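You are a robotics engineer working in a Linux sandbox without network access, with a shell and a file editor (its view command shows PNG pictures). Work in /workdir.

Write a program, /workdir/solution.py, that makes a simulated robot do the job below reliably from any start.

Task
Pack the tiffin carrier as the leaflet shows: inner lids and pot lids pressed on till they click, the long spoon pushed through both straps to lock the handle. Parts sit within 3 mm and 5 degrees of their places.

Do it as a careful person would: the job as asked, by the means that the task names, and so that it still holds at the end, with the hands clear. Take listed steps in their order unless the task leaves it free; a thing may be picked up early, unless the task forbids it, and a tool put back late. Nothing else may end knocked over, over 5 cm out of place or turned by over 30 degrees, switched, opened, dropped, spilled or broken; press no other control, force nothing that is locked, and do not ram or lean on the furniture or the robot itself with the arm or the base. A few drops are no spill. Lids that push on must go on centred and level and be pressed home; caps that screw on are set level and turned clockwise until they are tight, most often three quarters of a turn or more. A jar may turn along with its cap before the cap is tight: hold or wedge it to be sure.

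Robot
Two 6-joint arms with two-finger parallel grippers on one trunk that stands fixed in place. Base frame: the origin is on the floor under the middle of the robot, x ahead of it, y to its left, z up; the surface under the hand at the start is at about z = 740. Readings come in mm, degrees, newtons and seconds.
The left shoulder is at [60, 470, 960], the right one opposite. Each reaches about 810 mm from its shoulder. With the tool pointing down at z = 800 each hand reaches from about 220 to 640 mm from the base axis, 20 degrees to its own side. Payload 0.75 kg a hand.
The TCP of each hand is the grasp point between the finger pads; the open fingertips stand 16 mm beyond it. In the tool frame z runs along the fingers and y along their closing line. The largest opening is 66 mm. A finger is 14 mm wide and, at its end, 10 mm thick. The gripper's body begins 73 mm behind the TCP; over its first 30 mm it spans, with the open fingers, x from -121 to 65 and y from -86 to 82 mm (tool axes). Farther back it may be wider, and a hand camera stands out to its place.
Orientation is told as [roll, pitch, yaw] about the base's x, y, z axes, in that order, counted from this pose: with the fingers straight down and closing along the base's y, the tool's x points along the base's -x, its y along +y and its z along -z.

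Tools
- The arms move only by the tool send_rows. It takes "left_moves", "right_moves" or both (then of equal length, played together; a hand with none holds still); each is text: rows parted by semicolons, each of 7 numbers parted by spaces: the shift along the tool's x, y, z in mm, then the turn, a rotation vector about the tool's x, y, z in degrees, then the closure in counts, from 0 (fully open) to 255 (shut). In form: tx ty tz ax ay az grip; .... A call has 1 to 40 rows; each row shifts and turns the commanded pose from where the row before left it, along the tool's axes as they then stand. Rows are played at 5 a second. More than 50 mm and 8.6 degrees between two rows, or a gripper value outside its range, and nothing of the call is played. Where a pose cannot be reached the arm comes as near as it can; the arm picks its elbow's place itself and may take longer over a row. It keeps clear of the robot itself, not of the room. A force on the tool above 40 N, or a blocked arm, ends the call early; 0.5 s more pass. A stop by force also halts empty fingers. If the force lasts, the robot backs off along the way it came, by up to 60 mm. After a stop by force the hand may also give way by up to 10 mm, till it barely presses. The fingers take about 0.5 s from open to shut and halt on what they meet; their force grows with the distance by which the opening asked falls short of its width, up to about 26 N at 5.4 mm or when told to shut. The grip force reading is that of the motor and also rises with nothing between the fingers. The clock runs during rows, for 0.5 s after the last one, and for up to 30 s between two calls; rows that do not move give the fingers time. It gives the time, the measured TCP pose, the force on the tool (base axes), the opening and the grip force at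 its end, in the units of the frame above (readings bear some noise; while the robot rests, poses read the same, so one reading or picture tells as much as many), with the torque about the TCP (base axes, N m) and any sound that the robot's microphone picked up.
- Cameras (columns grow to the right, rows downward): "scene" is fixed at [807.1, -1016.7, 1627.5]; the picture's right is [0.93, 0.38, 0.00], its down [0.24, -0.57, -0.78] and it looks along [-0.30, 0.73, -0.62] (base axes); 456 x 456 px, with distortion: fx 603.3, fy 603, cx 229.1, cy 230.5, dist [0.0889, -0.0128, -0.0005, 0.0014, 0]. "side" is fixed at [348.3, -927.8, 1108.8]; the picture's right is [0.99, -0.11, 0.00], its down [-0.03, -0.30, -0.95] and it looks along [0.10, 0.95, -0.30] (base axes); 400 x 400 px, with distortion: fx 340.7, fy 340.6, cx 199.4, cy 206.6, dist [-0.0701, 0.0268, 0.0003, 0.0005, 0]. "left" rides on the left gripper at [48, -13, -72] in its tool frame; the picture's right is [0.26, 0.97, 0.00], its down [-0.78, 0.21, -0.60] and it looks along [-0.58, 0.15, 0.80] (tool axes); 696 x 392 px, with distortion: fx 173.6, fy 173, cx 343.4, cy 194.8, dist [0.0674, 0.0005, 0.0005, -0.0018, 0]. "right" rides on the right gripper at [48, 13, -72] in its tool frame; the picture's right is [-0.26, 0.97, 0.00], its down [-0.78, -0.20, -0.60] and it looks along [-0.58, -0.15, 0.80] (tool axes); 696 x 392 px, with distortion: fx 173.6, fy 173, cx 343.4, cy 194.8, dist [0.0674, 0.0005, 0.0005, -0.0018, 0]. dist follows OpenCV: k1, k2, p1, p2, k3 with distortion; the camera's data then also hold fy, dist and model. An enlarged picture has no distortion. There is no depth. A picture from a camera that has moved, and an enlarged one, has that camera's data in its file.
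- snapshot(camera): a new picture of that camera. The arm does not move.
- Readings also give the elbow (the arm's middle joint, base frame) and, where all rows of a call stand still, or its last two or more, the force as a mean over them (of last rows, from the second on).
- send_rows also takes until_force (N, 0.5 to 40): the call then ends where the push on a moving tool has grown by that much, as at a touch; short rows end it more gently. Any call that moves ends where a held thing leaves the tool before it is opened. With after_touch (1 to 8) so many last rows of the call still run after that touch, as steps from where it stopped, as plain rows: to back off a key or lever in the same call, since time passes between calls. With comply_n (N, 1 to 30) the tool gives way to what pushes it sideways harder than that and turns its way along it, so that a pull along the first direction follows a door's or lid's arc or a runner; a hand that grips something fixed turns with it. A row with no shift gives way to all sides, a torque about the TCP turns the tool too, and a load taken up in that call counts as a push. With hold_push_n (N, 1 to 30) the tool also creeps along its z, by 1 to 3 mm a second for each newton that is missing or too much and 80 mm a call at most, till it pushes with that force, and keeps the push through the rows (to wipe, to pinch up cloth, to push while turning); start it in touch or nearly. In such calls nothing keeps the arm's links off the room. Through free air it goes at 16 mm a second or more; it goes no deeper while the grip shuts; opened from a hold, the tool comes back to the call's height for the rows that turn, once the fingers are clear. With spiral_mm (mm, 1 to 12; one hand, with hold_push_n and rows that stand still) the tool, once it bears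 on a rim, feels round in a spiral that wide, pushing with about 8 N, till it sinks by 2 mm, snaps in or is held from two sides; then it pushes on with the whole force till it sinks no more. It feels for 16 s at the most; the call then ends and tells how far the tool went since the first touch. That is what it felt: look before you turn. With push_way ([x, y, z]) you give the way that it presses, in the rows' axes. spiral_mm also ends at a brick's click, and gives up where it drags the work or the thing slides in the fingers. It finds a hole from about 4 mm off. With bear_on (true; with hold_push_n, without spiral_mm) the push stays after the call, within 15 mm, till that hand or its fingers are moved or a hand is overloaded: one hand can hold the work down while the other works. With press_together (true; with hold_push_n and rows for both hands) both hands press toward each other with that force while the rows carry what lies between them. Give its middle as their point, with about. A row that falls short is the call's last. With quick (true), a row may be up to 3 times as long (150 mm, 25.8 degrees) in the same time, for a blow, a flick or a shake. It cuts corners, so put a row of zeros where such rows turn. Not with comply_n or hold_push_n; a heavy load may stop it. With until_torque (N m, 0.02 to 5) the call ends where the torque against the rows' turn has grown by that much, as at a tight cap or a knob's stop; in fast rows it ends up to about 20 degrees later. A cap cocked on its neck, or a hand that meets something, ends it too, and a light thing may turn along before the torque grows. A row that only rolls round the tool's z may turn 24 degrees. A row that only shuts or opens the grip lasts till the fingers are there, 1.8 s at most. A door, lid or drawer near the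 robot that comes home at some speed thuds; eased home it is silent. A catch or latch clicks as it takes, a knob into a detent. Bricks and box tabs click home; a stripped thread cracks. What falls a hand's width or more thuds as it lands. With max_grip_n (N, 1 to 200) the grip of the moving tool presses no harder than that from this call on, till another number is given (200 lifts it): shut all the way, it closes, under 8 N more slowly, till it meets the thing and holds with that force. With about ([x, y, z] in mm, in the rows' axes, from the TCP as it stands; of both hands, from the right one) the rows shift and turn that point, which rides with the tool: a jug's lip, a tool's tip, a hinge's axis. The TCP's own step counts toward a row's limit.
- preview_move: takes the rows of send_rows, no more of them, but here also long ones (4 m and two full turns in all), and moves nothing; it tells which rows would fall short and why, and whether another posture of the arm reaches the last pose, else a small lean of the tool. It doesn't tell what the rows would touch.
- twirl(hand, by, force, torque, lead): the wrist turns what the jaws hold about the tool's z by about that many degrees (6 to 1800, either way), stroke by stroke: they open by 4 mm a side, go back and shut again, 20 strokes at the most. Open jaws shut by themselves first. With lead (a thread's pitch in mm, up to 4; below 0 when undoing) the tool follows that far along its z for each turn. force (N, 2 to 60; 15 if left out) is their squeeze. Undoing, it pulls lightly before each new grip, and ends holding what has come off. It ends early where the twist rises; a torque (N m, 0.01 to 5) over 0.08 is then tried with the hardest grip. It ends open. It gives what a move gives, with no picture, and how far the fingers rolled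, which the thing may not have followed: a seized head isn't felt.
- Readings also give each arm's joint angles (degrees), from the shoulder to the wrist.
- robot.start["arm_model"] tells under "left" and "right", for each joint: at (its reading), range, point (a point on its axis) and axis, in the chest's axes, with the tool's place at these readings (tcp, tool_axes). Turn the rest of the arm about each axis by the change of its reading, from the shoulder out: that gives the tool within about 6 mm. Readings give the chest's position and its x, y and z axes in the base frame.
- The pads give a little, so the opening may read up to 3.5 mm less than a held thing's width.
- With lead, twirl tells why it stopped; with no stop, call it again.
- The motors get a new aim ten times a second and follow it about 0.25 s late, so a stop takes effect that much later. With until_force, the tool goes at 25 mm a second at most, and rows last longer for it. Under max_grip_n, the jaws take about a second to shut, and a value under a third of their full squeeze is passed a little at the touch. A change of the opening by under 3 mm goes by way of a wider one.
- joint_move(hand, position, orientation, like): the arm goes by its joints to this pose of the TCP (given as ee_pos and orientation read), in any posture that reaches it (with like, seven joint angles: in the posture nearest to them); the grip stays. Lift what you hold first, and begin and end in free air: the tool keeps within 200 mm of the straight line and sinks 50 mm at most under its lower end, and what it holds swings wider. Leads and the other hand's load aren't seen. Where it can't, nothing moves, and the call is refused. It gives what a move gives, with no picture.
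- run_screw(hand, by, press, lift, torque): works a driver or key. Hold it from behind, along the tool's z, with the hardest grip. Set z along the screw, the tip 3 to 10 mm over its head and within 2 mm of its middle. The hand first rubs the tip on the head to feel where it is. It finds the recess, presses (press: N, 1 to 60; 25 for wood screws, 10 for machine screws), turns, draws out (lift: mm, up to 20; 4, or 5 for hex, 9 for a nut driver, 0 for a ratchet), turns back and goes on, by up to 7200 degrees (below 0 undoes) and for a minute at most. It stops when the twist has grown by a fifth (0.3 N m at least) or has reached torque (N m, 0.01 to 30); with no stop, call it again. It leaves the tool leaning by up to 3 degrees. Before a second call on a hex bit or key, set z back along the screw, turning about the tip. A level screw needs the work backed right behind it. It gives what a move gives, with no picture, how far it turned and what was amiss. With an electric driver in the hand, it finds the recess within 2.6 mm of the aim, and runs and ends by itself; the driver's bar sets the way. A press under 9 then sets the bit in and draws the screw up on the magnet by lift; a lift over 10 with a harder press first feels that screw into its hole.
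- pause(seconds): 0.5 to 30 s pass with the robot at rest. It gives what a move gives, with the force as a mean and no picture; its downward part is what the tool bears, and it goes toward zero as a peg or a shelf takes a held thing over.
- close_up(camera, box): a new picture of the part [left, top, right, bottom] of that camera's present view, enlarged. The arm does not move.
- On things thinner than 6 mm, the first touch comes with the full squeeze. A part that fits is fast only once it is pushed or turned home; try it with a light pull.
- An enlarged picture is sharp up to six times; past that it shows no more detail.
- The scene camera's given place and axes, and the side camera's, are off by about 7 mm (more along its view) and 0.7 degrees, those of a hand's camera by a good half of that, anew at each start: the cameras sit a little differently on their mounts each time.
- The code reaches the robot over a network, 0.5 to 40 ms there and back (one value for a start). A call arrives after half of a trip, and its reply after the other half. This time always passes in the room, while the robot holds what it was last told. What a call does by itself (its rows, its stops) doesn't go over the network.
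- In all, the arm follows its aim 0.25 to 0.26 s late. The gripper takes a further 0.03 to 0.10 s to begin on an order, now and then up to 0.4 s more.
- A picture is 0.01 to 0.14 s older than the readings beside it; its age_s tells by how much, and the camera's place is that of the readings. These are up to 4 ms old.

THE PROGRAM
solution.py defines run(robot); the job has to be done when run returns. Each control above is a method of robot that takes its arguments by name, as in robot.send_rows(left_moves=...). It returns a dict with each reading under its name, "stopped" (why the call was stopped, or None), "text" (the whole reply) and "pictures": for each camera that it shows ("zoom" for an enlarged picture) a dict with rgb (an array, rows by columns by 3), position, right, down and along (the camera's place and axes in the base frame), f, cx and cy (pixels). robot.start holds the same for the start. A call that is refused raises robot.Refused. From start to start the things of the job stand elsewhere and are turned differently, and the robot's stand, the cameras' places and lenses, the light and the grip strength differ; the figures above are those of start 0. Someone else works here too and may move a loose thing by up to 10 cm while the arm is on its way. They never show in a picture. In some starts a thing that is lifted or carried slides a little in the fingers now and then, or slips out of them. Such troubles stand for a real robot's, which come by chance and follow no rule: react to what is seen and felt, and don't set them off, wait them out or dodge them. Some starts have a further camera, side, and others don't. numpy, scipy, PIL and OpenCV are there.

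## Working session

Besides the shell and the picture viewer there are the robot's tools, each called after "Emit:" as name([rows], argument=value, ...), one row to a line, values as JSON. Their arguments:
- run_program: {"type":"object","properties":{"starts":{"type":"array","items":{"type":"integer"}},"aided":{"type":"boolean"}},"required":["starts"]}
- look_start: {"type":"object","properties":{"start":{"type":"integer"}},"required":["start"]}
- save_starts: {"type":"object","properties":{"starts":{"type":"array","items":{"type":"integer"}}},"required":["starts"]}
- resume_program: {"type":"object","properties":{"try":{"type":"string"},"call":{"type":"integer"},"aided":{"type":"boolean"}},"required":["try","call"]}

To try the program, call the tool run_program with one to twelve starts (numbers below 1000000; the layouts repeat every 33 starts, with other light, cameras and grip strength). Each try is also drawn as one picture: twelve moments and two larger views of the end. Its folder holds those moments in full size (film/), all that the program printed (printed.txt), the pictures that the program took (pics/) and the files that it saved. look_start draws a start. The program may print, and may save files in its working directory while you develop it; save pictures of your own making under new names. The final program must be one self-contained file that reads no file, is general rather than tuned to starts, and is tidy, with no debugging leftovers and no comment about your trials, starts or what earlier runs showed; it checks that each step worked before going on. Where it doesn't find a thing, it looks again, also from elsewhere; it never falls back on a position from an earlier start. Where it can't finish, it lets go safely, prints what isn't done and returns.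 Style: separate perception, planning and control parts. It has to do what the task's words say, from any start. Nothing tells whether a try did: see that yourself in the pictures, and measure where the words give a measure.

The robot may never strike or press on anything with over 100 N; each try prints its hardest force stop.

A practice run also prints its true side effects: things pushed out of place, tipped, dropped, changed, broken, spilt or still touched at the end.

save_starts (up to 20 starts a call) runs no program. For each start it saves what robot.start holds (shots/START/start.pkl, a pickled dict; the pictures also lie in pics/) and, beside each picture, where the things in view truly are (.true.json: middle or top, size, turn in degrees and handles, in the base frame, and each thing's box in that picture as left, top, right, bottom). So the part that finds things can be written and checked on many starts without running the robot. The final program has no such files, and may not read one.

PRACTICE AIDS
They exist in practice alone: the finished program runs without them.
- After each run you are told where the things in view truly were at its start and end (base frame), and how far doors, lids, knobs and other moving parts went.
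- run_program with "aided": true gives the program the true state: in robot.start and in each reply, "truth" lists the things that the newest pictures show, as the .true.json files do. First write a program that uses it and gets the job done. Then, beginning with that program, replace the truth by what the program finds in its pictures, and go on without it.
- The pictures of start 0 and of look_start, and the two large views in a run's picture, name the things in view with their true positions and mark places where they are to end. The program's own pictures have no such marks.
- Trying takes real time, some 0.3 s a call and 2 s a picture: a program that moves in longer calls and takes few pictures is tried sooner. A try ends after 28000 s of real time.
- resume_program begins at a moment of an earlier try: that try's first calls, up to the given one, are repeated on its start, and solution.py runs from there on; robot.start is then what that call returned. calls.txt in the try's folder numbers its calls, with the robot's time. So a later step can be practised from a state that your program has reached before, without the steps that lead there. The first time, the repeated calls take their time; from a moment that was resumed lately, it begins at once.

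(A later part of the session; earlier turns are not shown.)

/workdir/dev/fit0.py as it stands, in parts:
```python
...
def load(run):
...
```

Emit:
run_program(starts=[66,68,70,71,73,75,76,78,82,88,93,97], aided=true)

```text
start 66: the program ran to its end; ended at 1074 s after 798 calls; force stops 0; side effects: none; picture: runs/031_start66/film.png
truly, at the start (base frame, mm): carrier frame middle [415.0, 20.0, 875.0], turned -90.0 degrees; rice tier middle [550.0, -140.0, 777.0], turned -90.0 degrees; dal tier middle [585.0, 168.0, 777.0], turned 100.0 degrees; rasam tier middle [633.0, 373.0, 777.0], turned 9.0 degrees; empty tier middle [400.0, -140.0, 777.0], turned -90.0 degrees; spice powder pot middle [515.0, -255.0, 762.0], turned -90.0 degrees; cashew pot middle [528.0, -404.0, 762.0], turned 162.0 degrees; carrier lid middle [570.0, 20.0, 764.0], turned -90.0 degrees; carrier handle middle [335.0, -280.0, 777.0], turned -90.0 degrees; long spoon middle [312.0, 28.0, 768.0], turned -90.0 degrees; inner lid middle [400.0, 180.0, 758.0], turned -90.0 degrees; inner lid middle [430.0, 393.0, 758.0], turned -3.0 degrees; pot lid middle [377.0, -415.0, 758.0], turned -106.0 degrees; pot lid middle [425.0, -255.0, 760.0], turned -90.0 degrees; spoon rest middle [312.0, 45.0, 760.0], turned -90.0 degrees; blue board middle [460.0, 20.0, 745.0], turned -90.0 degrees
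truly, at the end (base frame, mm): carrier frame middle [415.0, 20.0, 875.0], turned -90.0 degrees; rice tier middle [415.0, 21.0, 781.0], turned -70.0 degrees; dal tier middle [414.0, 22.0, 830.0], turned 80.0 degrees; rasam tier middle [415.0, 22.0, 879.0], turned -42.0 degrees; empty tier middle [414.0, 21.0, 928.0], turned -80.0 degrees; spice powder pot middle [413.0, 46.0, 918.0], turned -64.0 degrees; cashew pot middle [415.0, -6.0, 918.0], turned -107.0 degrees; carrier lid middle [621.0, 48.0, 768.0], turned -144.0 degrees; carrier handle middle [335.0, -280.0, 777.0], turned -90.0 degrees; long spoon middle [312.0, 28.0, 768.0], turned -90.0 degrees; inner lid middle [414.0, 22.0, 843.0], turned -110.0 degrees; inner lid middle [415.0, 22.0, 892.0], turned -70.0 degrees; pot lid middle [413.0, 46.0, 937.0], turned 56.0 degrees; pot lid middle [415.0, -6.0, 937.0], turned -90.0 degrees; blue board middle [460.0, 20.0, 745.0], turned -90.0 degrees; spoon rest middle [312.0, 45.0, 760.0], turned -90.0 degrees
rasam tier's inner lid: dropped on purpose
cashew pot: dropped on purpose
aborted

start 68: the program ran to its end; ended at 2 s after 1 calls; force stops 1, the hardest at 47 N; side effects: none; picture: runs/031_start68/film.png
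truly, at the start (base frame, mm): carrier frame middle [460.0, -27.0, 875.0], turned -90.0 degrees; rice tier middle [594.0, -188.0, 777.0], turned -90.0 degrees; dal tier middle [596.0, 132.0, 777.0], turned -90.0 degrees; rasam tier middle [620.0, 280.0, 777.0], turned 78.0 degrees; empty tier middle [463.0, -162.0, 777.0], turned -89.0 degrees; spice powder pot middle [623.0, -296.0, 762.0], turned 79.0 degrees; cashew pot middle [603.0, -436.0, 762.0], turned -148.0 degrees; carrier lid middle [615.0, -28.0, 764.0], turned -90.0 degrees; carrier handle middle [337.0, -209.0, 777.0], turned 105.0 degrees; long spoon middle [357.0, -19.0, 768.0], turned -90.0 degrees; inner lid middle [446.0, 133.0, 758.0], turned -90.0 degrees; inner lid middle [446.0, 283.0, 758.0], turned -90.0 degrees; pot lid middle [434.0, -436.0, 760.0], turned -127.0 degrees; pot lid middle [485.0, -289.0, 760.0], turned 8.0 degrees; orange t-shirt middle [439.0, 562.0, 778.0]; blue board middle [505.0, -28.0, 745.0], turned -90.0 degrees
truly, at the end (base frame, mm): carrier frame middle [460.0, -27.0, 875.0], turned -90.0 degrees; rice tier middle [594.0, -188.0, 777.0], turned -90.0 degrees; dal tier middle [596.0, 132.0, 777.0], turned -90.0 degrees; rasam tier middle [620.0, 280.0, 777.0], turned 78.0 degrees; empty tier middle [463.0, -162.0, 777.0], turned -89.0 degrees; spice powder pot middle [623.0, -296.0, 762.0], turned 79.0 degrees; cashew pot middle [603.0, -436.0, 762.0], turned -148.0 degrees; carrier lid middle [615.0, -28.0, 764.0], turned -90.0 degrees; carrier handle middle [337.0, -209.0, 777.0], turned 105.0 degrees; long spoon middle [357.0, -19.0, 768.0], turned -90.0 degrees; inner lid middle [446.0, 133.0, 758.0], turned -90.0 degrees; inner lid middle [446.0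, 283.0, 758.0], turned -90.0 degrees; pot lid middle [434.0, -436.0, 760.0], turned -127.0 degrees; pot lid middle [485.0, -289.0, 760.0], turned 8.0 degrees; orange t-shirt middle [439.0, 562.0, 778.0]; blue plastic basin middle [545.0, 557.0, 765.0], turned -90.0 degrees
stopped in row 7 (left hand): the force on the tool passed its limit at 47 N (the readings are from after the stop); the commanded pose is now the measured one
Not packed: rice tier, dal tier, dal tier's inner lid, rasam tier, rasam tier's inner lid, empty tier, cashew pot, spice pot, cashew pot's lid, spice pot's lid, carrier lid, handle, spoon

start 70: the program ran to its end; ended at 1832 s after 924 calls; force stops 0; side effects: tiffin podi on the floor; picture: runs/031_start70/film.png
truly, at the start (base frame, mm): carrier frame middle [465.0, 120.0, 875.0], turned -90.0 degrees; rice tier middle [600.0, -40.0, 777.0], turned -90.0 degrees; dal tier middle [668.0, 287.0, 777.0], turned -135.0 degrees; rasam tier middle [630.0, 453.0, 777.0], turned -96.0 degrees; empty tier middle [459.0, -20.0, 777.0], turned -96.0 degrees; spice powder pot middle [345.0, -44.0, 762.0], turned 86.0 degrees; cashew pot middle [553.0, -270.0, 762.0], turned -12.0 degrees; carrier lid middle [620.0, 120.0, 764.0], turned -90.0 degrees; carrier handle middle [385.0, -180.0, 777.0], turned -90.0 degrees; long spoon middle [362.0, 128.0, 768.0], turned -90.0 degrees; inner lid middle [450.0, 280.0, 758.0], turned -90.0 degrees; inner lid middle [479.0, 455.0, 758.0], turned -81.0 degrees; pot lid middle [466.0, -302.0, 760.0], turned 10.0 degrees; pot lid middle [475.0, -155.0, 760.0], turned -90.0 degrees; spoon rest middle [362.0, 145.0, 760.0], turned -90.0 degrees; blue board middle [510.0, 120.0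, 745.0], turned -90.0 degrees
truly, at the end (base frame, mm): carrier frame middle [465.0, 120.0, 875.0], turned -90.0 degrees; rice tier middle [465.0, 119.0, 781.0], turned -127.0 degrees; dal tier middle [464.0, 119.0, 830.0], turned -157.0 degrees; rasam tier middle [464.0, 119.0, 879.0], turned -136.0 degrees; empty tier middle [464.0, 119.0, 928.0], turned -94.0 degrees; spice powder pot middle [541.0, 278.0, 12.0], turned -128.0 degrees; cashew pot middle [465.0, 92.0, 918.0], turned 10.0 degrees; carrier lid middle [620.0, 120.0, 764.0], turned -90.0 degrees; carrier handle middle [385.0, -180.0, 777.0], turned -90.0 degrees; long spoon middle [347.0, 125.0, 761.0], turned -72.0 degrees; inner lid middle [464.0, 119.0, 843.0], turned -107.0 degrees; inner lid middle [464.0, 119.0, 892.0], turned -120.0 degrees; pot lid middle [466.0, -302.0, 760.0], turned 10.0 degrees; pot lid middle [475.0, -155.0, 760.0], turned -90.0 degrees; spoon rest middle [361.0, 145.0, 760.0], turned -91.0 degrees
dal tier's inner lid: dropped on purpose
spice pot: dropped on purpose
spice pot: the spice pot does not show on the carrier
spice pot: the spice pot does not show on the carrier
spice pot: the spice pot was not found
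spice pot: the spice pot was not found
aborted

start 71: the program ran to its end; ended at 1041 s after 497 calls; force stops 0; side effects: none; picture: runs/031_start71/film.png
truly, at the start (base frame, mm): carrier frame middle [465.0, 70.0, 875.0], turned -90.0 degrees; rice tier middle [600.0, -90.0, 777.0], turned -90.0 degrees; dal tier middle [716.0, 264.0, 773.0], turned 59.0 degrees; rasam tier middle [587.0, 442.0, 777.0], turned -80.0 degrees; empty tier middle [450.0, -90.0, 777.0], turned -90.0 degrees; spice powder pot middle [534.0, -276.0, 762.0], turned -139.0 degrees; cashew pot middle [533.0, -369.0, 759.0], turned 38.0 degrees; carrier lid middle [620.0, 70.0, 764.0], turned -90.0 degrees; carrier handle middle [385.0, -230.0, 777.0], turned -90.0 degrees; long spoon middle [362.0, 78.0, 768.0], turned -90.0 degrees; inner lid middle [450.0, 230.0, 758.0], turned -90.0 degrees; inner lid middle [359.0, 410.0, 758.0], turned 69.0 degrees; pot lid middle [629.0, -346.0, 760.0], turned -163.0 degrees; pot lid middle [475.0, -205.0, 760.0], turned -90.0 degrees; spoon rest middle [362.0, 95.0, 760.0], turned -90.0 degrees; blue board middle [510.0, 70.0, 745.0], turned -90.0 degrees
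truly, at the end (base frame, mm): carrier frame middle [465.0, 69.0, 875.0], turned -90.0 degrees; rice tier middle [465.0, 68.0, 781.0], turned -71.0 degrees; dal tier middle [466.0, 68.0, 830.0], turned 99.0 degrees; rasam tier middle [375.0, 76.0, 828.0], turned -100.0 degrees; empty tier middle [450.0, -90.0, 777.0], turned -90.0 degrees; spice powder pot middle [534.0, -276.0, 762.0], turned -139.0 degrees; cashew pot middle [533.0, -370.0, 759.0], turned 38.0 degrees; carrier lid middle [620.0, 70.0, 764.0], turned -90.0 degrees; carrier handle middle [385.0, -230.0, 777.0], turned -90.0 degrees; long spoon middle [361.0, 77.0, 768.0], turned -90.0 degrees; inner lid middle [466.0, 68.0, 843.0], turned -109.0 degrees; inner lid middle [359.0, 410.0, 758.0], turned 69.0 degrees; pot lid middle [629.0, -346.0, 760.0], turned -163.0 degrees; pot lid middle [475.0, -205.0, 760.0], turned -90.0 degrees
rasam tier: dropped on purpose
rasam tier: the rasam tier was not found
rasam tier: the rasam tier was not found
aborted

start 73: the program ran to its end; ended at 1918 s after 1342 calls; force stops 0; side effects: none; picture: runs/031_start73/film.png
truly, at the start (base frame, mm): carrier frame middle [465.0, 20.0, 875.0], turned -90.0 degrees; rice tier middle [600.0, -140.0, 777.0], turned -90.0 degrees; dal tier middle [600.0, 180.0, 777.0], turned -90.0 degrees; rasam tier middle [568.0, 354.0, 777.0], turned -156.0 degrees; empty tier middle [450.0, -140.0, 777.0], turned -90.0 degrees; spice powder pot middle [659.0, -248.0, 762.0], turned 177.0 degrees; cashew pot middle [518.0, -420.0, 759.0], turned -158.0 degrees; carrier lid middle [620.0, 20.0, 764.0], turned -90.0 degrees; carrier handle middle [385.0, -280.0, 777.0], turned -90.0 degrees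; long spoon middle [362.0, 28.0, 768.0], turned -90.0 degrees; inner lid middle [450.0, 180.0, 758.0], turned -90.0 degrees; inner lid middle [373.0, 317.0, 758.0], turned -164.0 degrees; pot lid middle [475.0, -335.0, 760.0], turned -90.0 degrees; pot lid middle [475.0, -255.0, 760.0], turned -90.0 degrees; spoon rest middle [362.0, 45.0, 760.0], turned -90.0 degrees; blue board middle [510.0, 20.0, 745.0], turned -90.0 degrees
truly, at the end (base frame, mm): carrier frame middle [466.0, 20.0, 875.0], turned -90.0 degrees; rice tier middle [466.0, 19.0, 781.0], turned -66.0 degrees; dal tier middle [465.0, 18.0, 830.0], turned -111.0 degrees; rasam tier middle [465.0, 18.0, 879.0], turned 145.0 degrees; empty tier middle [464.0, 18.0, 928.0], turned -79.0 degrees; spice powder pot middle [464.0, 46.0, 918.0], turned -130.0 degrees; cashew pot middle [466.0, -9.0, 918.0], turned -158.0 degrees; carrier lid middle [464.0, 19.0, 964.0], turned -55.0 degrees; carrier handle middle [466.0, 19.0, 1005.0], turned 91.0 degrees; long spoon middle [463.0, -169.0, 753.0], turned -90.0 degrees; inner lid middle [465.0, 18.0, 843.0], turned -109.0 degrees; inner lid middle [465.0, 18.0, 892.0], turned 142.0 degrees; pot lid middle [464.0, 46.0, 937.0], turned -54.0 degrees; pot lid middle [466.0, -9.0, 937.0], turned -90.0 degrees; blue board middle [510.0, 20.0, 745.0], turned -90.0 degrees; spoon rest middle [362.0, 45.0, 760.0], turned -90.0 degrees
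rice tier: dropped on purpose
spice pot: the spice pot is not where it was
spice pot: dropped on purpose
spice pot's lid: dropped on purpose
aborted

start 75: the program ran to its end; ended at 1653 s after 966 calls; force stops 0; side effects: none; picture: runs/031_start75/film.png
truly, at the start (base frame, mm): carrier frame middle [465.0, 70.0, 875.0], turned -90.0 degrees; rice tier middle [600.0, -90.0, 777.0], turned -90.0 degrees; dal tier middle [600.0, 230.0, 777.0], turned -90.0 degrees; rasam tier middle [631.0, 371.0, 777.0], turned -84.0 degrees; empty tier middle [461.0, -75.0, 777.0], turned 175.0 degrees; spice powder pot middle [563.0, -228.0, 762.0], turned -123.0 degrees; cashew pot middle [496.0, -359.0, 762.0], turned -50.0 degrees; carrier lid middle [620.0, 70.0, 764.0], turned -90.0 degrees; carrier handle middle [385.0, -230.0, 777.0], turned -90.0 degrees; long spoon middle [362.0, 78.0, 768.0], turned -90.0 degrees; inner lid middle [450.0, 230.0, 758.0], turned -90.0 degrees; inner lid middle [431.0, 373.0, 758.0], turned -167.0 degrees; pot lid middle [582.0, -370.0, 757.0], turned -156.0 degrees; pot lid middle [475.0, -205.0, 760.0], turned -90.0 degrees; spoon rest middle [362.0, 95.0, 760.0], turned -90.0 degrees; blue board middle [510.0, 70.0, 745.0], turned -90.0 degrees
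truly, at the end (base frame, mm): carrier frame middle [465.0, 70.0, 875.0], turned -90.0 degrees; rice tier middle [466.0, 69.0, 781.0], turned -59.0 degrees; dal tier middle [465.0, 69.0, 830.0], turned -121.0 degrees; rasam tier middle [465.0, 70.0, 879.0], turned -124.0 degrees; empty tier middle [465.0, 70.0, 928.0], turned 176.0 degrees; spice powder pot middle [463.0, 96.0, 918.0], turned -92.0 degrees; cashew pot middle [466.0, 43.0, 918.0], turned -6.0 degrees; carrier lid middle [620.0, 70.0, 764.0], turned -90.0 degrees; carrier handle middle [385.0, -230.0, 777.0], turned -90.0 degrees; long spoon middle [362.0, 78.0, 768.0], turned -90.0 degrees; inner lid middle [465.0, 69.0, 843.0], turned -99.0 degrees; inner lid middle [465.0, 70.0, 892.0], turned 118.0 degrees; pot lid middle [466.0, 43.0, 937.0], turned -105.0 degrees; pot lid middle [393.0, 19.0, 761.0], turned 5.0 degrees
rasam tier's inner lid: dropped on purpose
rasam tier's inner lid: the inner lid is not where it was
cashew pot's lid: dropped on purpose
spice pot's lid: the spice pot's lid was not found
spice pot's lid: the spice pot's lid was not found
aborted

start 76: the program ran to its end; ended at 1538 s after 1019 calls; force stops 0; side effects: none; picture: runs/031_start76/film.png
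truly, at the start (base frame, mm): carrier frame middle [465.0, -30.0, 875.0], turned -90.0 degrees; rice tier middle [616.0, -194.0, 777.0], turned -77.0 degrees; dal tier middle [590.0, 129.0, 777.0], turned 163.0 degrees; rasam tier middle [663.0, 293.0, 777.0], turned -5.0 degrees; empty tier middle [450.0, -190.0, 777.0], turned -90.0 degrees; spice powder pot middle [589.0, -307.0, 762.0], turned 173.0 degrees; cashew pot middle [560.0, -474.0, 758.0], turned -128.0 degrees; carrier lid middle [626.0, -37.0, 764.0], turned -169.0 degrees; carrier handle middle [338.0, -323.0, 777.0], turned 106.0 degrees; long spoon middle [362.0, -22.0, 768.0], turned -90.0 degrees; inner lid middle [450.0, 130.0, 758.0], turned -90.0 degrees; inner lid middle [449.0, 319.0, 758.0], turned 55.0 degrees; pot lid middle [478.0, -399.0, 760.0], turned -160.0 degrees; pot lid middle [475.0, -305.0, 760.0], turned -90.0 degrees; spoon rest middle [362.0, -5.0, 760.0], turned -90.0 degrees; blue board middle [510.0, -30.0, 745.0], turned -90.0 degrees
truly, at the end (base frame, mm): carrier frame middle [466.0, -30.0, 875.0], turned -89.0 degrees; rice tier middle [466.0, -30.0, 781.0], turned -57.0 degrees; dal tier middle [466.0, -29.0, 830.0], turned 140.0 degrees; rasam tier middle [466.0, -29.0, 879.0], turned -39.0 degrees; empty tier middle [466.0, -30.0, 928.0], turned -79.0 degrees; spice powder pot middle [464.0, -4.0, 918.0], turned 176.0 degrees; cashew pot middle [467.0, -58.0, 918.0], turned -60.0 degrees; carrier lid middle [466.0, -30.0, 964.0], turned 118.0 degrees; carrier handle middle [467.0, -31.0, 1005.0], turned -89.0 degrees; long spoon middle [345.0, 21.0, 762.0], turned -106.0 degrees; inner lid middle [466.0, -29.0, 892.0], turned -89.0 degrees; inner lid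 middle [466.0, -29.0, 843.0], turned -4.0 degrees; pot lid middle [464.0, -4.0, 937.0], turned -161.0 degrees; pot lid middle [467.0, -58.0, 937.0], turned -86.0 degrees; orange t-shirt middle [439.0, 562.0, 778.0]
dal tier: dropped on purpose
rasam tier's inner lid: no hand can bring the rasam tier's inner lid to its place
cashew pot: dropped on purpose
carrier lid: dropped on purpose
spoon: no hand can bring the spoon to its place
spoon: no hand can bring the spoon to its place
aborted

start 78: the program ran to its end; ended at 849 s after 364 calls; force stops 0; side effects: none; picture: runs/031_start78/film.png
truly, at the start (base frame, mm): carrier frame middle [465.0, -30.0, 875.0], turned -90.0 degrees; rice tier middle [600.0, -190.0, 777.0], turned -90.0 degrees; dal tier middle [648.0, 112.0, 777.0], turned -93.0 degrees; rasam tier middle [562.0, 282.0, 777.0], turned 104.0 degrees; empty tier middle [450.0, -190.0, 777.0], turned -90.0 degrees; spice powder pot middle [322.0, -221.0, 759.0], turned -54.0 degrees; cashew pot middle [543.0, -401.0, 762.0], turned 97.0 degrees; carrier lid middle [620.0, -30.0, 764.0], turned -90.0 degrees; carrier handle middle [385.0, -330.0, 777.0], turned -90.0 degrees; long spoon middle [362.0, -22.0, 768.0], turned -90.0 degrees; inner lid middle [450.0, 130.0, 758.0], turned -90.0 degrees; inner lid middle [364.0, 306.0, 758.0], turned -32.0 degrees; pot lid middle [475.0, -385.0, 760.0], turned -90.0 degrees; pot lid middle [475.0, -305.0, 760.0], turned -90.0 degrees; spoon rest middle [362.0, -5.0, 760.0], turned -90.0 degrees; blue board middle [510.0, -30.0, 745.0], turned -90.0 degrees
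truly, at the end (base frame, mm): carrier frame middle [465.0, -30.0, 875.0], turned -90.0 degrees; rice tier middle [451.0, -190.0, 830.0], turned -90.0 degrees; dal tier middle [648.0, 112.0, 777.0], turned -93.0 degrees; rasam tier middle [562.0, 282.0, 777.0], turned 104.0 degrees; empty tier middle [450.0, -190.0, 777.0], turned -90.0 degrees; spice powder pot middle [322.0, -221.0, 759.0], turned -54.0 degrees; cashew pot middle [543.0, -401.0, 762.0], turned 97.0 degrees; carrier lid middle [620.0, -30.0, 764.0], turned -90.0 degrees; carrier handle middle [385.0, -330.0, 777.0], turned -90.0 degrees; long spoon middle [362.0, -22.0, 768.0], turned -90.0 degrees; inner lid middle [450.0, 130.0, 758.0], turned -90.0 degrees; inner lid middle [364.0, 306.0, 758.0], turned -32.0 degrees; pot lid middle [475.0, -385.0, 760.0], turned -90.0 degrees; pot lid middle [475.0, -305.0, 760.0], turned -90.0 degrees; orange t-shirt middle [439.0, 562.0, 778.0]
rice tier: dropped on purpose
rice tier: the rice tier was not found
rice tier: the rice tier was not found
aborted

start 82: the program ran to its end; ended at 574 s after 345 calls; force stops 0; side effects: none; picture: runs/031_start82/film.png
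truly, at the start (base frame, mm): carrier frame middle [415.0, 20.0, 875.0], turned -90.0 degrees; rice tier middle [550.0, -140.0, 777.0], turned -90.0 degrees; dal tier middle [653.0, 155.0, 775.0], turned 175.0 degrees; rasam tier middle [633.0, 362.0, 777.0], turned -25.0 degrees; empty tier middle [400.0, -140.0, 777.0], turned -90.0 degrees; spice powder pot middle [510.0, -245.0, 762.0], turned -162.0 degrees; cashew pot middle [386.0, -420.0, 759.0], turned -151.0 degrees; carrier lid middle [570.0, 20.0, 764.0], turned -90.0 degrees; carrier handle middle [335.0, -280.0, 777.0], turned -90.0 degrees; long spoon middle [312.0, 28.0, 768.0], turned -90.0 degrees; inner lid middle [400.0, 180.0, 758.0], turned -90.0 degrees; inner lid middle [445.0, 341.0, 758.0], turned -86.0 degrees; pot lid middle [425.0, -335.0, 760.0], turned -90.0 degrees; pot lid middle [425.0, -255.0, 760.0], turned -90.0 degrees; spoon rest middle [312.0, 45.0, 760.0], turned -90.0 degrees; blue board middle [460.0, 20.0, 745.0], turned -90.0 degrees
truly, at the end (base frame, mm): carrier frame middle [415.0, 20.0, 875.0], turned -90.0 degrees; rice tier middle [414.0, 19.0, 781.0], turned -59.0 degrees; dal tier middle [414.0, 20.0, 830.0], turned -143.0 degrees; rasam tier middle [414.0, 20.0, 879.0], turned -75.0 degrees; empty tier middle [400.0, -140.0, 777.0], turned -90.0 degrees; spice powder pot middle [510.0, -245.0, 762.0], turned -162.0 degrees; cashew pot middle [386.0, -420.0, 759.0], turned -150.0 degrees; carrier lid middle [570.0, 20.0, 764.0], turned -90.0 degrees; carrier handle middle [335.0, -280.0, 777.0], turned -90.0 degrees; long spoon middle [312.0, 28.0, 768.0], turned -90.0 degrees; inner lid middle [414.0, 20.0, 843.0], turned -98.0 degrees; inner lid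 middle [212.0, 46.0, 54.0], turned -89.0 degrees; pot lid middle [425.0, -335.0, 760.0], turned -90.0 degrees; pot lid middle [425.0, -255.0, 760.0], turned -90.0 degrees; orange t-shirt middle [389.0, 612.0, 778.0]
rasam tier's inner lid: dropped on purpose
rasam tier's inner lid: no hand can bring the rasam tier's inner lid to its place
rasam tier's inner lid: no hand can bring the rasam tier's inner lid to its place
aborted

start 88: the program ran to its end; ended at 1861 s after 1112 calls; force stops 0; side effects: none; picture: runs/031_start88/film.png
truly, at the start (base frame, mm): carrier frame middle [422.0, 78.0, 875.0], turned 82.0 degrees; rice tier middle [550.0, -90.0, 777.0], turned -90.0 degrees; dal tier middle [614.0, 201.0, 777.0], turned 1.0 degrees; rasam tier middle [630.0, 351.0, 777.0], turned 97.0 degrees; empty tier middle [400.0, -90.0, 777.0], turned -90.0 degrees; spice powder pot middle [494.0, -224.0, 762.0], turned 13.0 degrees; cashew pot middle [395.0, -315.0, 762.0], turned 163.0 degrees; carrier lid middle [570.0, 70.0, 764.0], turned -90.0 degrees; carrier handle middle [335.0, -230.0, 777.0], turned -90.0 degrees; long spoon middle [312.0, 78.0, 768.0], turned -90.0 degrees; inner lid middle [474.0, 335.0, 758.0], turned 83.0 degrees; inner lid middle [318.0, 433.0, 758.0], turned -27.0 degrees; pot lid middle [468.0, -378.0, 755.0], turned -85.0 degrees; pot lid middle [425.0, -205.0, 760.0], turned -90.0 degrees; spoon rest middle [312.0, 95.0, 760.0], turned -90.0 degrees; blue board middle [460.0, 70.0, 745.0], turned -90.0 degrees
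truly, at the end (base frame, mm): carrier frame middle [422.0, 79.0, 875.0], turned 81.0 degrees; rice tier middle [422.0, 79.0, 781.0], turned -78.0 degrees; dal tier middle [422.0, 80.0, 830.0], turned -18.0 degrees; rasam tier middle [422.0, 80.0, 879.0], turned 59.0 degrees; empty tier middle [421.0, 81.0, 928.0], turned -79.0 degrees; spice powder pot middle [424.0, 106.0, 918.0], turned 26.0 degrees; cashew pot middle [418.0, 53.0, 918.0], turned 173.0 degrees; carrier lid middle [570.0, 70.0, 764.0], turned -90.0 degrees; carrier handle middle [335.0, -230.0, 777.0], turned -90.0 degrees; long spoon middle [312.0, 78.0, 768.0], turned -90.0 degrees; inner lid middle [422.0, 80.0, 843.0], turned -38.0 degrees; inner lid middle [422.0, 80.0, 892.0], turned -67.0 degrees; pot lid middle [343.0, 60.0, 761.0], turned 122.0 degrees; pot lid middle [418.0, 53.0, 937.0], turned 151.0 degrees
dal tier's inner lid: dropped on purpose
spice pot's lid: dropped on purpose
spice pot's lid: the spice pot's lid was not found
spice pot's lid: the spice pot's lid was not found
aborted

start 93: the program ran to its end; ended at 1185 s after 601 calls; force stops 0; side effects: none; picture: runs/031_start93/film.png
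truly, at the start (base frame, mm): carrier frame middle [415.0, 70.0, 875.0], turned -90.0 degrees; rice tier middle [578.0, -68.0, 777.0], turned 1.0 degrees; dal tier middle [599.0, 225.0, 777.0], turned -25.0 degrees; rasam tier middle [581.0, 404.0, 777.0], turned 82.0 degrees; empty tier middle [415.0, -77.0, 777.0], turned 179.0 degrees; spice powder pot middle [515.0, -205.0, 762.0], turned -90.0 degrees; cashew pot middle [512.0, -302.0, 762.0], turned -132.0 degrees; carrier lid middle [570.0, 70.0, 764.0], turned -90.0 degrees; carrier handle middle [257.0, -201.0, 767.0], turned 88.0 degrees; long spoon middle [312.0, 78.0, 768.0], turned -90.0 degrees; inner lid middle [400.0, 230.0, 758.0], turned -90.0 degrees; inner lid middle [419.0, 411.0, 758.0], turned 14.0 degrees; pot lid middle [416.0, -291.0, 760.0], turned -30.0 degrees; pot lid middle [425.0, -205.0, 760.0], turned -90.0 degrees; spoon rest middle [312.0, 95.0, 760.0], turned -90.0 degrees; blue board middle [460.0, 70.0, 745.0], turned -90.0 degrees
truly, at the end (base frame, mm): carrier frame middle [415.0, 70.0, 875.0], turned -90.0 degrees; rice tier middle [415.0, 71.0, 781.0], turned -18.0 degrees; dal tier middle [414.0, 71.0, 830.0], turned -33.0 degrees; rasam tier middle [415.0, 70.0, 879.0], turned 80.0 degrees; empty tier middle [415.0, -77.0, 777.0], turned 179.0 degrees; spice powder pot middle [515.0, -205.0, 762.0], turned -90.0 degrees; cashew pot middle [512.0, -302.0, 762.0], turned -132.0 degrees; carrier lid middle [570.0, 70.0, 764.0], turned -90.0 degrees; carrier handle middle [257.0, -201.0, 767.0], turned 88.0 degrees; long spoon middle [312.0, 78.0, 768.0], turned -90.0 degrees; inner lid middle [414.0, 71.0, 843.0], turned -103.0 degrees; inner lid middle [335.0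, 69.0, 804.0], turned -85.0 degrees; pot lid middle [416.0, -291.0, 760.0], turned -30.0 degrees; pot lid middle [425.0, -205.0, 760.0], turned -90.0 degrees
rasam tier: something has been moved
rasam tier's inner lid: dropped on purpose
rasam tier's inner lid: the rasam tier's inner lid was not found
rasam tier's inner lid: the rasam tier's inner lid was not found
aborted

start 97: the program ran to its end; ended at 386 s after 192 calls; force stops 0; side effects: none; picture: runs/031_start97/film.png
truly, at the start (base frame, mm): carrier frame middle [415.0, -30.0, 875.0], turned -90.0 degrees; rice tier middle [550.0, -190.0, 777.0], turned -90.0 degrees; dal tier middle [670.0, 129.0, 773.0], turned -89.0 degrees; rasam tier middle [592.0, 330.0, 777.0], turned -153.0 degrees; empty tier middle [400.0, -190.0, 777.0], turned -90.0 degrees; spice powder pot middle [515.0, -305.0, 762.0], turned -90.0 degrees; cashew pot middle [510.0, -414.0, 762.0], turned 129.0 degrees; carrier lid middle [570.0, -30.0, 764.0], turned -90.0 degrees; carrier handle middle [335.0, -330.0, 777.0], turned -90.0 degrees; long spoon middle [312.0, -22.0, 768.0], turned -90.0 degrees; inner lid middle [431.0, 121.0, 758.0], turned 116.0 degrees; inner lid middle [385.0, 308.0, 758.0], turned -135.0 degrees; pot lid middle [601.0, -414.0, 760.0], turned -43.0 degrees; pot lid middle [425.0, -305.0, 760.0], turned -90.0 degrees; spoon rest middle [312.0, -5.0, 760.0], turned -90.0 degrees; blue board middle [460.0, -30.0, 745.0], turned -90.0 degrees
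truly, at the end (base frame, mm): carrier frame middle [415.0, -30.0, 875.0], turned -90.0 degrees; rice tier middle [415.0, -31.0, 781.0], turned -79.0 degrees; dal tier middle [763.0, 111.0, 767.0], turned -90.0 degrees; rasam tier middle [592.0, 330.0, 777.0], turned -153.0 degrees; empty tier middle [400.0, -190.0, 777.0], turned -90.0 degrees; spice powder pot middle [515.0, -305.0, 762.0], turned -90.0 degrees; cashew pot middle [510.0, -414.0, 762.0], turned 129.0 degrees; carrier lid middle [570.0, -30.0, 764.0], turned -90.0 degrees; carrier handle middle [335.0, -330.0, 777.0], turned -90.0 degrees; long spoon middle [312.0, -22.0, 768.0], turned -90.0 degrees; inner lid middle [431.0, 121.0, 758.0], turned 116.0 degrees; inner lid middle [385.0, 308.0, 758.0], turned -135.0 degrees; pot lid middle [601.0, -414.0, 760.0], turned -43.0 degrees; pot lid middle [425.0, -305.0, 760.0], turned -90.0 degrees; orange t-shirt middle [388.0, 562.0, 778.0]
dal tier: the dal tier is not where it was
dal tier: no hand can bring the dal tier to its place
dal tier: no hand can bring the dal tier to its place
aborted
```

```bash
cd /workdir; cat runs/031_start68/log.txt runs/031_start68/calls.txt | cut -c1-400; for s in 70 71 75 76 78 82 88 93 97; do echo "--- $s"; grep -n -E "FORCED|MISHAP|forced|survey missing" runs/031_start$s/log.txt | cut -c1-150 | sed 's/board.*//' ; done; cat > /tmp/e1.py <<'E'
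import pickle,sys
for s,name in eval(sys.argv[1]):
    ev=pickle.load(open('/workdir/runs/%s/events.pkl'%s,'rb')); last={}
    for k,n,e in ev:
        if k=='pic':
            for t in e['truth'] or []:
                if t['name']==name: last[(tuple(t['centre']),t.get('tilt'))]=(n,t.get('foot_top_z'))
    print(s,name,sorted([(v[0],k,v[1]) for k,v in last.items()])[-3:])
E
python3 /tmp/e1.py "[('031_start70','spice powder pot'),('031_start71','rasam tier'),('031_start75','pot lid'),('031_start76','long spoon'),('031_start78','rice tier'),('031_start88','pot lid'),('031_start93','inner lid'),('031_start97','dal tier'),('031_start73','long spoon')]"
```

```text
forced drops {'empty tier': ('share', 0.3011295688975367), 'handle': ('share', 0.17197007451342924), 'cashew pot': ('share', 0.1808056827131512), 'spoon': ('mm', 119.52641182732087)}
[1 2]    !! stopped in row 7 (left hand): the force on the tool passed its limit at 47 N (the readings are from after the stop); the commanded pose is now the measured one None
[1 2]    MISHAP stopped in row 7 (left hand): the force on the tool passed its limit at 47 N (the readings are from after the stop); the commanded pose is now the measured one  q (29.0 -19.5 99.4 0.7 95.7 29.9) first (29.6 -14.8 86.9 -0.0 108.5 29.5) last (9.8 -30.7 115.4 -44.4 83.7 74.9) F (-0.4 -1.9 3.3)
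[1 2] end cpu 1
1 1.8 s send_rows
--- 70
1:forced drops {"dal tier's inner lid": ('share', 0.10929924669899954), 'spice pot': ('share', 0.5831097435455044), 'handle': ('share', 0.521675641268
2:[37 66] survey missing [] 
35:[150 252]    FORCED DROP of dal tier's inner lid at (470.2 122.8 854.0) from seat (-1.3 2.6 19.5)
36:[150 252]    MISHAP dropped on purpose 
37:[189 320] survey missing [] 
115:[456 701]    FORCED DROP of spice pot at (355.0 57.4 879.4) from seat (-117.7 -90.8 -26.9)
116:[456 701]    MISHAP dropped on purpose 
117:[528 847] survey missing [] 
120:[536 886]    MISHAP the spice pot does not show on the carrier 5894/73 198/77 W5 W3 125/85 FAIL0/0 =FAIL0/0
121:[607 1038] survey missing [] 
124:[615 1076]    MISHAP the spice pot does not show on the carrier 5870/73 168/74 W5 W3 125/81 FAIL0/0 =FAIL0/0
125:[720 1313] survey missing ['pot', 'spoon'] 
127:[720 1313]    MISHAP the spice pot was not found 3037/74 6622/73 5177/73
128:[822 1570] survey missing ['pot'] 
130:[822 1570]    MISHAP the spice pot was not found 3034/73 6635/73 5200/75
131:[924 1832] survey missing ['pot'] 
133:[924 1832]    MISHAP the spice pot was not found 3030/74 6621/73 5188/73
--- 71
1:forced drops {'rasam tier': ('share', 0.17912389079734978), 'spice pot': ('share', 0.2665261655555551), 'handle': ('share', 0.2502360185884758), 'sp
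2:[37 65] survey missing [] 
47:[186 282]    FORCED DROP of rasam tier at (400.9 64.9 878.6) from seat (-63.0 0.4 26.6)
48:[186 282]    MISHAP dropped on purpose 
49:[293 520] survey missing ['tier', 'spoon'] 
51:[293 520]    MISHAP the rasam tier was not found 2729/68 5374/69 3906/68
52:[395 780] survey missing ['tier'] 
54:[395 780]    MISHAP the rasam tier was not found 2758/68 5429/70 3936/70
55:[497 1040] survey missing ['tier'] 
57:[497 1040]    MISHAP the rasam tier was not found 2748/67 5416/69 3931/71
--- 75
1:forced drops {"rasam tier's inner lid": ('share', 0.853552431747633), "cashew pot's lid": ('share', 0.36373683053662953), 'carrier lid': ('share', 0
2:[37 65] survey missing [] 
56:[225 312]    FORCED DROP of rasam tier's inner lid at (432.1 329.7 778.7) from seat (-38.1 260.5 -105.8)
57:[225 312]    MISHAP dropped on purpose 
58:[263 374] survey missing [] 
61:[268 400]    MISHAP the inner lid is not where it was 2867/72 64/100 FAIL114/56
62:[305 462] survey missing [] 
140:[577 864]    FORCED DROP of cashew pot's lid at (407.6 38.8 970.6) from seat (-61.3 -2.5 40.7)
141:[577 864]    MISHAP dropped on purpose 
142:[684 1084] survey missing ['pot lid'] 
168:[759 1197]    MISHAP the spice pot's lid was not found 
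169:[864 1419] survey missing ['pot lid'] 
171:[864 1419]    MISHAP the spice pot's lid was not found 3230/67 6652/67 4992/66
172:[966 1653] survey missing ['pot lid'] 
174:[966 1653]    MISHAP the spice pot's lid was not found 3219/67 6600/67 4965/67
--- 76
1:forced drops {'dal tier': ('share', 0.6633146481068681), 'cashew pot': ('share', 0.12663803151445735), 'carrier lid': ('share', 0.6258085208600347),
2:[37 66] survey missing [] 
24:[107 189]    FORCED DROP of dal tier at (372.7 56.5 858.3) from seat (-88.3 87.5 54.0)
25:[107 189]    MISHAP dropped on purpose 
26:[179 335] survey missing [] 
77:[355 563]    MISHAP no hand can bring the rasam tier's inner lid to its place 
78:[392 632] survey missing [] 
110:[506 796]    FORCED DROP of cashew pot at (463.5 -57.1 964.4) from seat (0.1 -0.2 57.3)
111:[506 796]    MISHAP dropped on purpose 
112:[545 863] survey missing [] 
194:[830 1214]    FORCED DROP of carrier lid at (620.6 -56.0 967.0) from seat (155.8 -25.4 15.0)
195:[830 1214]    MISHAP dropped on purpose 
196:[868 1278] survey missing [] 
223:[948 1393]    MISHAP no hand can bring the spoon to its place 
224:[985 1458] survey missing [] 
226:[985 1458]    MISHAP no hand can bring the spoon to its place 2935/72
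227:[1019 1538] survey missing [] 
229:[1019 1538]    MISHAP no hand can bring the spoon to its place 2963/71
--- 78
1:forced drops {'rice tier': ('share', 0.946992401245979), 'carrier lid': ('share', 0.21428408443523178), "spice pot's lid": ('share', 0.2767751831331
2:[37 66] survey missing [] 
11:[54 126]    FORCED DROP of rice tier at (444.3 -195.6 863.4) from seat (-23.5 -161.9 107.0)
12:[54 126]    MISHAP dropped on purpose 
13:[160 348] survey missing ['tier'] 
15:[160 348]    MISHAP the rice tier was not found 1731/72 3384/73 2478/73
16:[262 597] survey missing ['tier'] 
18:[262 597]    MISHAP the rice tier was not found 1737/73 3388/73 2473/73
19:[364 849] survey missing ['tier'] 
21:[364 849]    MISHAP the rice tier was not found 1733/72 3392/73 2486/74
--- 82
1:forced drops {"rasam tier's inner lid": ('share', 0.2582318808954298), "spice pot's lid": ('share', 0.5527224438980499), 'cashew pot': ('share', 0.6
2:[37 66] survey missing [] 
62:[238 337]    FORCED DROP of rasam tier's inner lid at (330.4 20.9 916.6) from seat (-82.9 0.5 32.3)
63:[238 337]    MISHAP dropped on purpose 
65:[277 401] survey missing [] 
67:[277 401]    MISHAP no hand can bring the rasam tier's inner lid to its place 1973/80
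68:[311 488] survey missing [] 
70:[311 488]    MISHAP no hand can bring the rasam tier's inner lid to its place 1983/80
71:[345 574] survey missing [] 
73:[345 574]    MISHAP no hand can bring the rasam tier's inner lid to its place 2006/82
--- 88
1:forced drops {"dal tier's inner lid": ('share', 0.9184829471806238), 'handle': ('share', 0.5423019658944354), "spice pot's lid": ('share', 0.4552179
2:[37 66] survey missing [] 
35:[145 232]    FORCED DROP of dal tier's inner lid at (456.6 317.7 791.1) from seat (36.9 238.3 -44.6)
36:[145 232]    MISHAP dropped on purpose 
37:[183 297] survey missing [] 
211:[802 1150]    FORCED DROP of spice pot's lid at (315.0 70.8 938.3) from seat (-107.1 -34.9 8.3)
212:[802 1150]    MISHAP dropped on purpose 
213:[908 1374] survey missing ['pot lid'] 
215:[908 1374]    MISHAP the spice pot's lid was not found 2777/70 6037/70 4896/69
216:[1010 1616] survey missing ['pot lid'] 
218:[1010 1616]    MISHAP the spice pot's lid was not found 2794/73 6076/70 4934/70
219:[1112 1861] survey missing ['pot lid'] 
221:[1112 1861]    MISHAP the spice pot's lid was not found 2769/71 6028/70 4893/70
--- 93
1:forced drops {"rasam tier's inner lid": ('share', 0.2539799549530586), 'handle': ('share', 0.6810678904311905), 'carrier lid': ('share', 0.603788244
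2:[37 66] survey missing [] 
45:[183 279]    MISHAP something has been moved 
46:[220 341] survey missing [] 
67:[290 446]    FORCED DROP of rasam tier's inner lid at (330.9 79.7 914.9) from seat (-85.4 0.1 33.0)
68:[290 446]    MISHAP dropped on purpose 
69:[397 675] survey missing ['inner lid'] 
71:[397 675]    MISHAP the rasam tier's inner lid was not found 2150/76 4861/76 4161/74
72:[499 930] survey missing ['inner lid'] 
74:[499 930]    MISHAP the rasam tier's inner lid was not found 2179/77 4894/76 4171/74
75:[601 1185] survey missing ['inner lid'] 
77:[601 1185]    MISHAP the rasam tier's inner lid was not found 2160/76 4876/77 4169/74
--- 97
1:forced drops {"dal tier's inner lid": ('share', 0.7328679749852067), 'carrier lid': ('share', 0.8873294220791134), 'cashew pot': ('share', 0.1835203
2:[37 67] survey missing [] 
17:[87 165]    MISHAP the dal tier is not where it was 190/98 FAIL329/59
18:[124 230] survey missing [] 
20:[124 230]    MISHAP no hand can bring the dal tier to its place 2156/82
21:[158 307] survey missing [] 
23:[158 307]    MISHAP no hand can bring the dal tier to its place 2179/79
24:[192 386] survey missing [] 
26:[192 386]    MISHAP no hand can bring the dal tier to its place 2163/79
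031_start70 spice powder pot [(445, ((345.0, -44.0, 762.0), 0), [750.0, 775.0]), (454, ((343.0, -48.0, 797.0), 8), [780.0, 814.0]), (923, ((541.0, 278.0, 12.0), 0), [0.0, 25.0])]
031_start71 rasam tier [(181, ((591.0, 439.0, 816.0), 0), [789.0, 844.0]), (184, ((337.0, 69.0, 911.0), 1), [883.0, 939.0]), (496, ((375.0, 76.0, 828.0), 77), [746.0, 911.0])]
031_start75 pot lid [(748, ((465.0, 40.0, 951.0), 0), [940.0, 961.0]), (965, ((393.0, 19.0, 761.0), 146), [734.0, 788.0]), (965, ((466.0, 43.0, 937.0), 0), [927.0, 947.0])]
031_start76 long spoon [(720, ((346.0, 21.0, 762.0), 31), [732.0, 793.0]), (732, ((346.0, 21.0, 762.0), 30), [732.0, 792.0]), (1018, ((345.0, 21.0, 762.0), 26), [732.0, 792.0])]
031_start78 rice tier [(43, ((600.0, -190.0, 777.0), 0), [750.0, 804.0]), (52, ((598.0, -185.0, 813.0), 2), [783.0, 842.0]), (363, ((451.0, -190.0, 830.0), 33), [762.0, 897.0])]
031_start88 pot lid [(800, ((361.0, -58.0, 799.0), 0), [789.0, 809.0]), (1111, ((343.0, 60.0, 761.0), 156), [738.0, 784.0]), (1111, ((418.0, 53.0, 937.0), 0), [927.0, 947.0])]
031_start93 inner lid [(288, ((291.0, 73.0, 924.0), 1), [914.0, 933.0]), (600, ((335.0, 69.0, 804.0), 90), [728.0, 879.0]), (600, ((414.0, 71.0, 843.0), 0), [834.0, 851.0])]
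031_start97 dal tier [(85, ((670.0, 129.0, 773.0), 7), [739.0, 807.0]), (191, ((763.0, 111.0, 767.0), 0), [740.0, 794.0])]
031_start73 long spoon [(1335, ((361.0, 28.0, 804.0), 12), [797.0, 811.0]), (1337, ((464.0, -176.0, 986.0), 2), [979.0, 992.0]), (1340, ((465.0, -176.0, 986.0), 2), [979.0, 992.0])]
```

View /workdir/runs/031_start68/film.png

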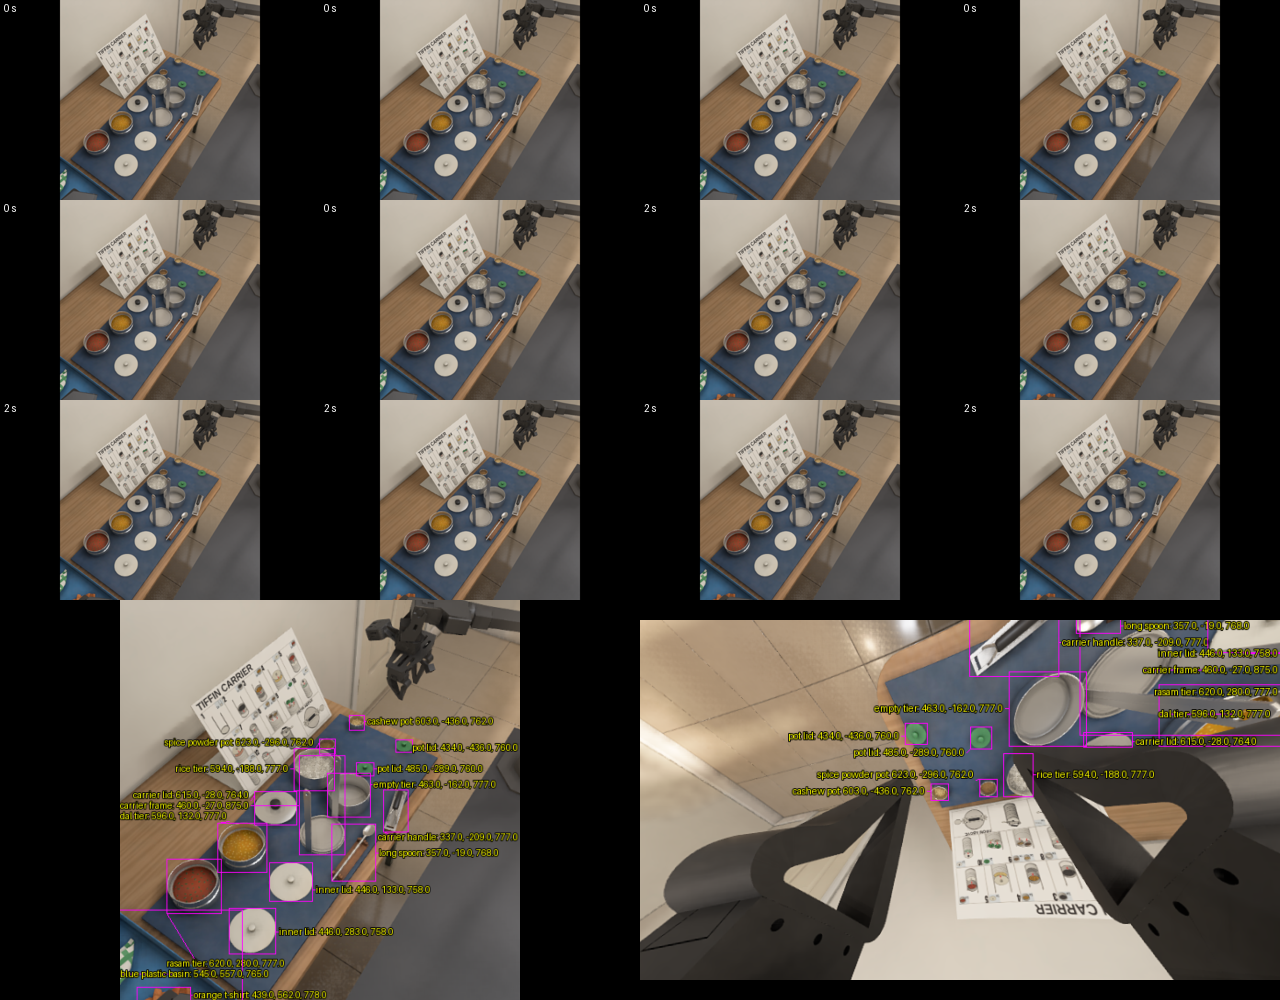

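Emit:
save_starts(starts=[68,35,101,134,167,200,133,135,136,137,138,139,140,141,142,143,144,145,146,147])

```text
shots/68: start.pkl, pics/000_scene.true.json, pics/000_right.true.json, pics/000_left.true.json, pics/000_side.true.json
shots/35: start.pkl, pics/000_scene.true.json, pics/000_right.true.json, pics/000_left.true.json, pics/000_side.true.json
shots/101: start.pkl, pics/000_scene.true.json, pics/000_right.true.json, pics/000_left.true.json, pics/000_side.true.json
shots/134: start.pkl, pics/000_scene.true.json, pics/000_right.true.json, pics/000_left.true.json, pics/000_side.true.json
shots/167: start.pkl, pics/000_scene.true.json, pics/000_right.true.json, pics/000_left.true.json, pics/000_side.true.json
shots/200: start.pkl, pics/000_scene.true.json, pics/000_right.true.json, pics/000_left.true.json, pics/000_side.true.json
shots/133: start.pkl, pics/000_scene.true.json, pics/000_right.true.json, pics/000_left.true.json, pics/000_side.true.json
shots/135: start.pkl, pics/000_scene.true.json, pics/000_right.true.json, pics/000_left.true.json, pics/000_side.true.json
shots/136: start.pkl, pics/000_scene.true.json, pics/000_right.true.json, pics/000_left.true.json, pics/000_side.true.json
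shots/137: start.pkl, pics/000_scene.true.json, pics/000_right.true.json, pics/000_left.true.json, pics/000_side.true.json
shots/138: start.pkl, pics/000_scene.true.json, pics/000_right.true.json, pics/000_left.true.json, pics/000_side.true.json
shots/139: start.pkl, pics/000_scene.true.json, pics/000_right.true.json, pics/000_left.true.json, pics/000_side.true.json
shots/140: start.pkl, pics/000_scene.true.json, pics/000_right.true.json, pics/000_left.true.json, pics/000_side.true.json
shots/141: start.pkl, pics/000_scene.true.json, pics/000_right.true.json, pics/000_left.true.json, pics/000_side.true.json
shots/142: start.pkl, pics/000_scene.true.json, pics/000_right.true.json, pics/000_left.true.json, pics/000_side.true.json
shots/143: start.pkl, pics/000_scene.true.json, pics/000_right.true.json, pics/000_left.true.json, pics/000_side.true.json
shots/144: start.pkl, pics/000_scene.true.json, pics/000_right.true.json, pics/000_left.true.json, pics/000_side.true.json
shots/145: start.pkl, pics/000_scene.true.json, pics/000_right.true.json, pics/000_left.true.json, pics/000_side.true.json
shots/146: start.pkl, pics/000_scene.true.json, pics/000_right.true.json, pics/000_left.true.json, pics/000_side.true.json
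shots/147: start.pkl, pics/000_scene.true.json, pics/000_right.true.json, pics/000_left.true.json, pics/000_side.true.json
```

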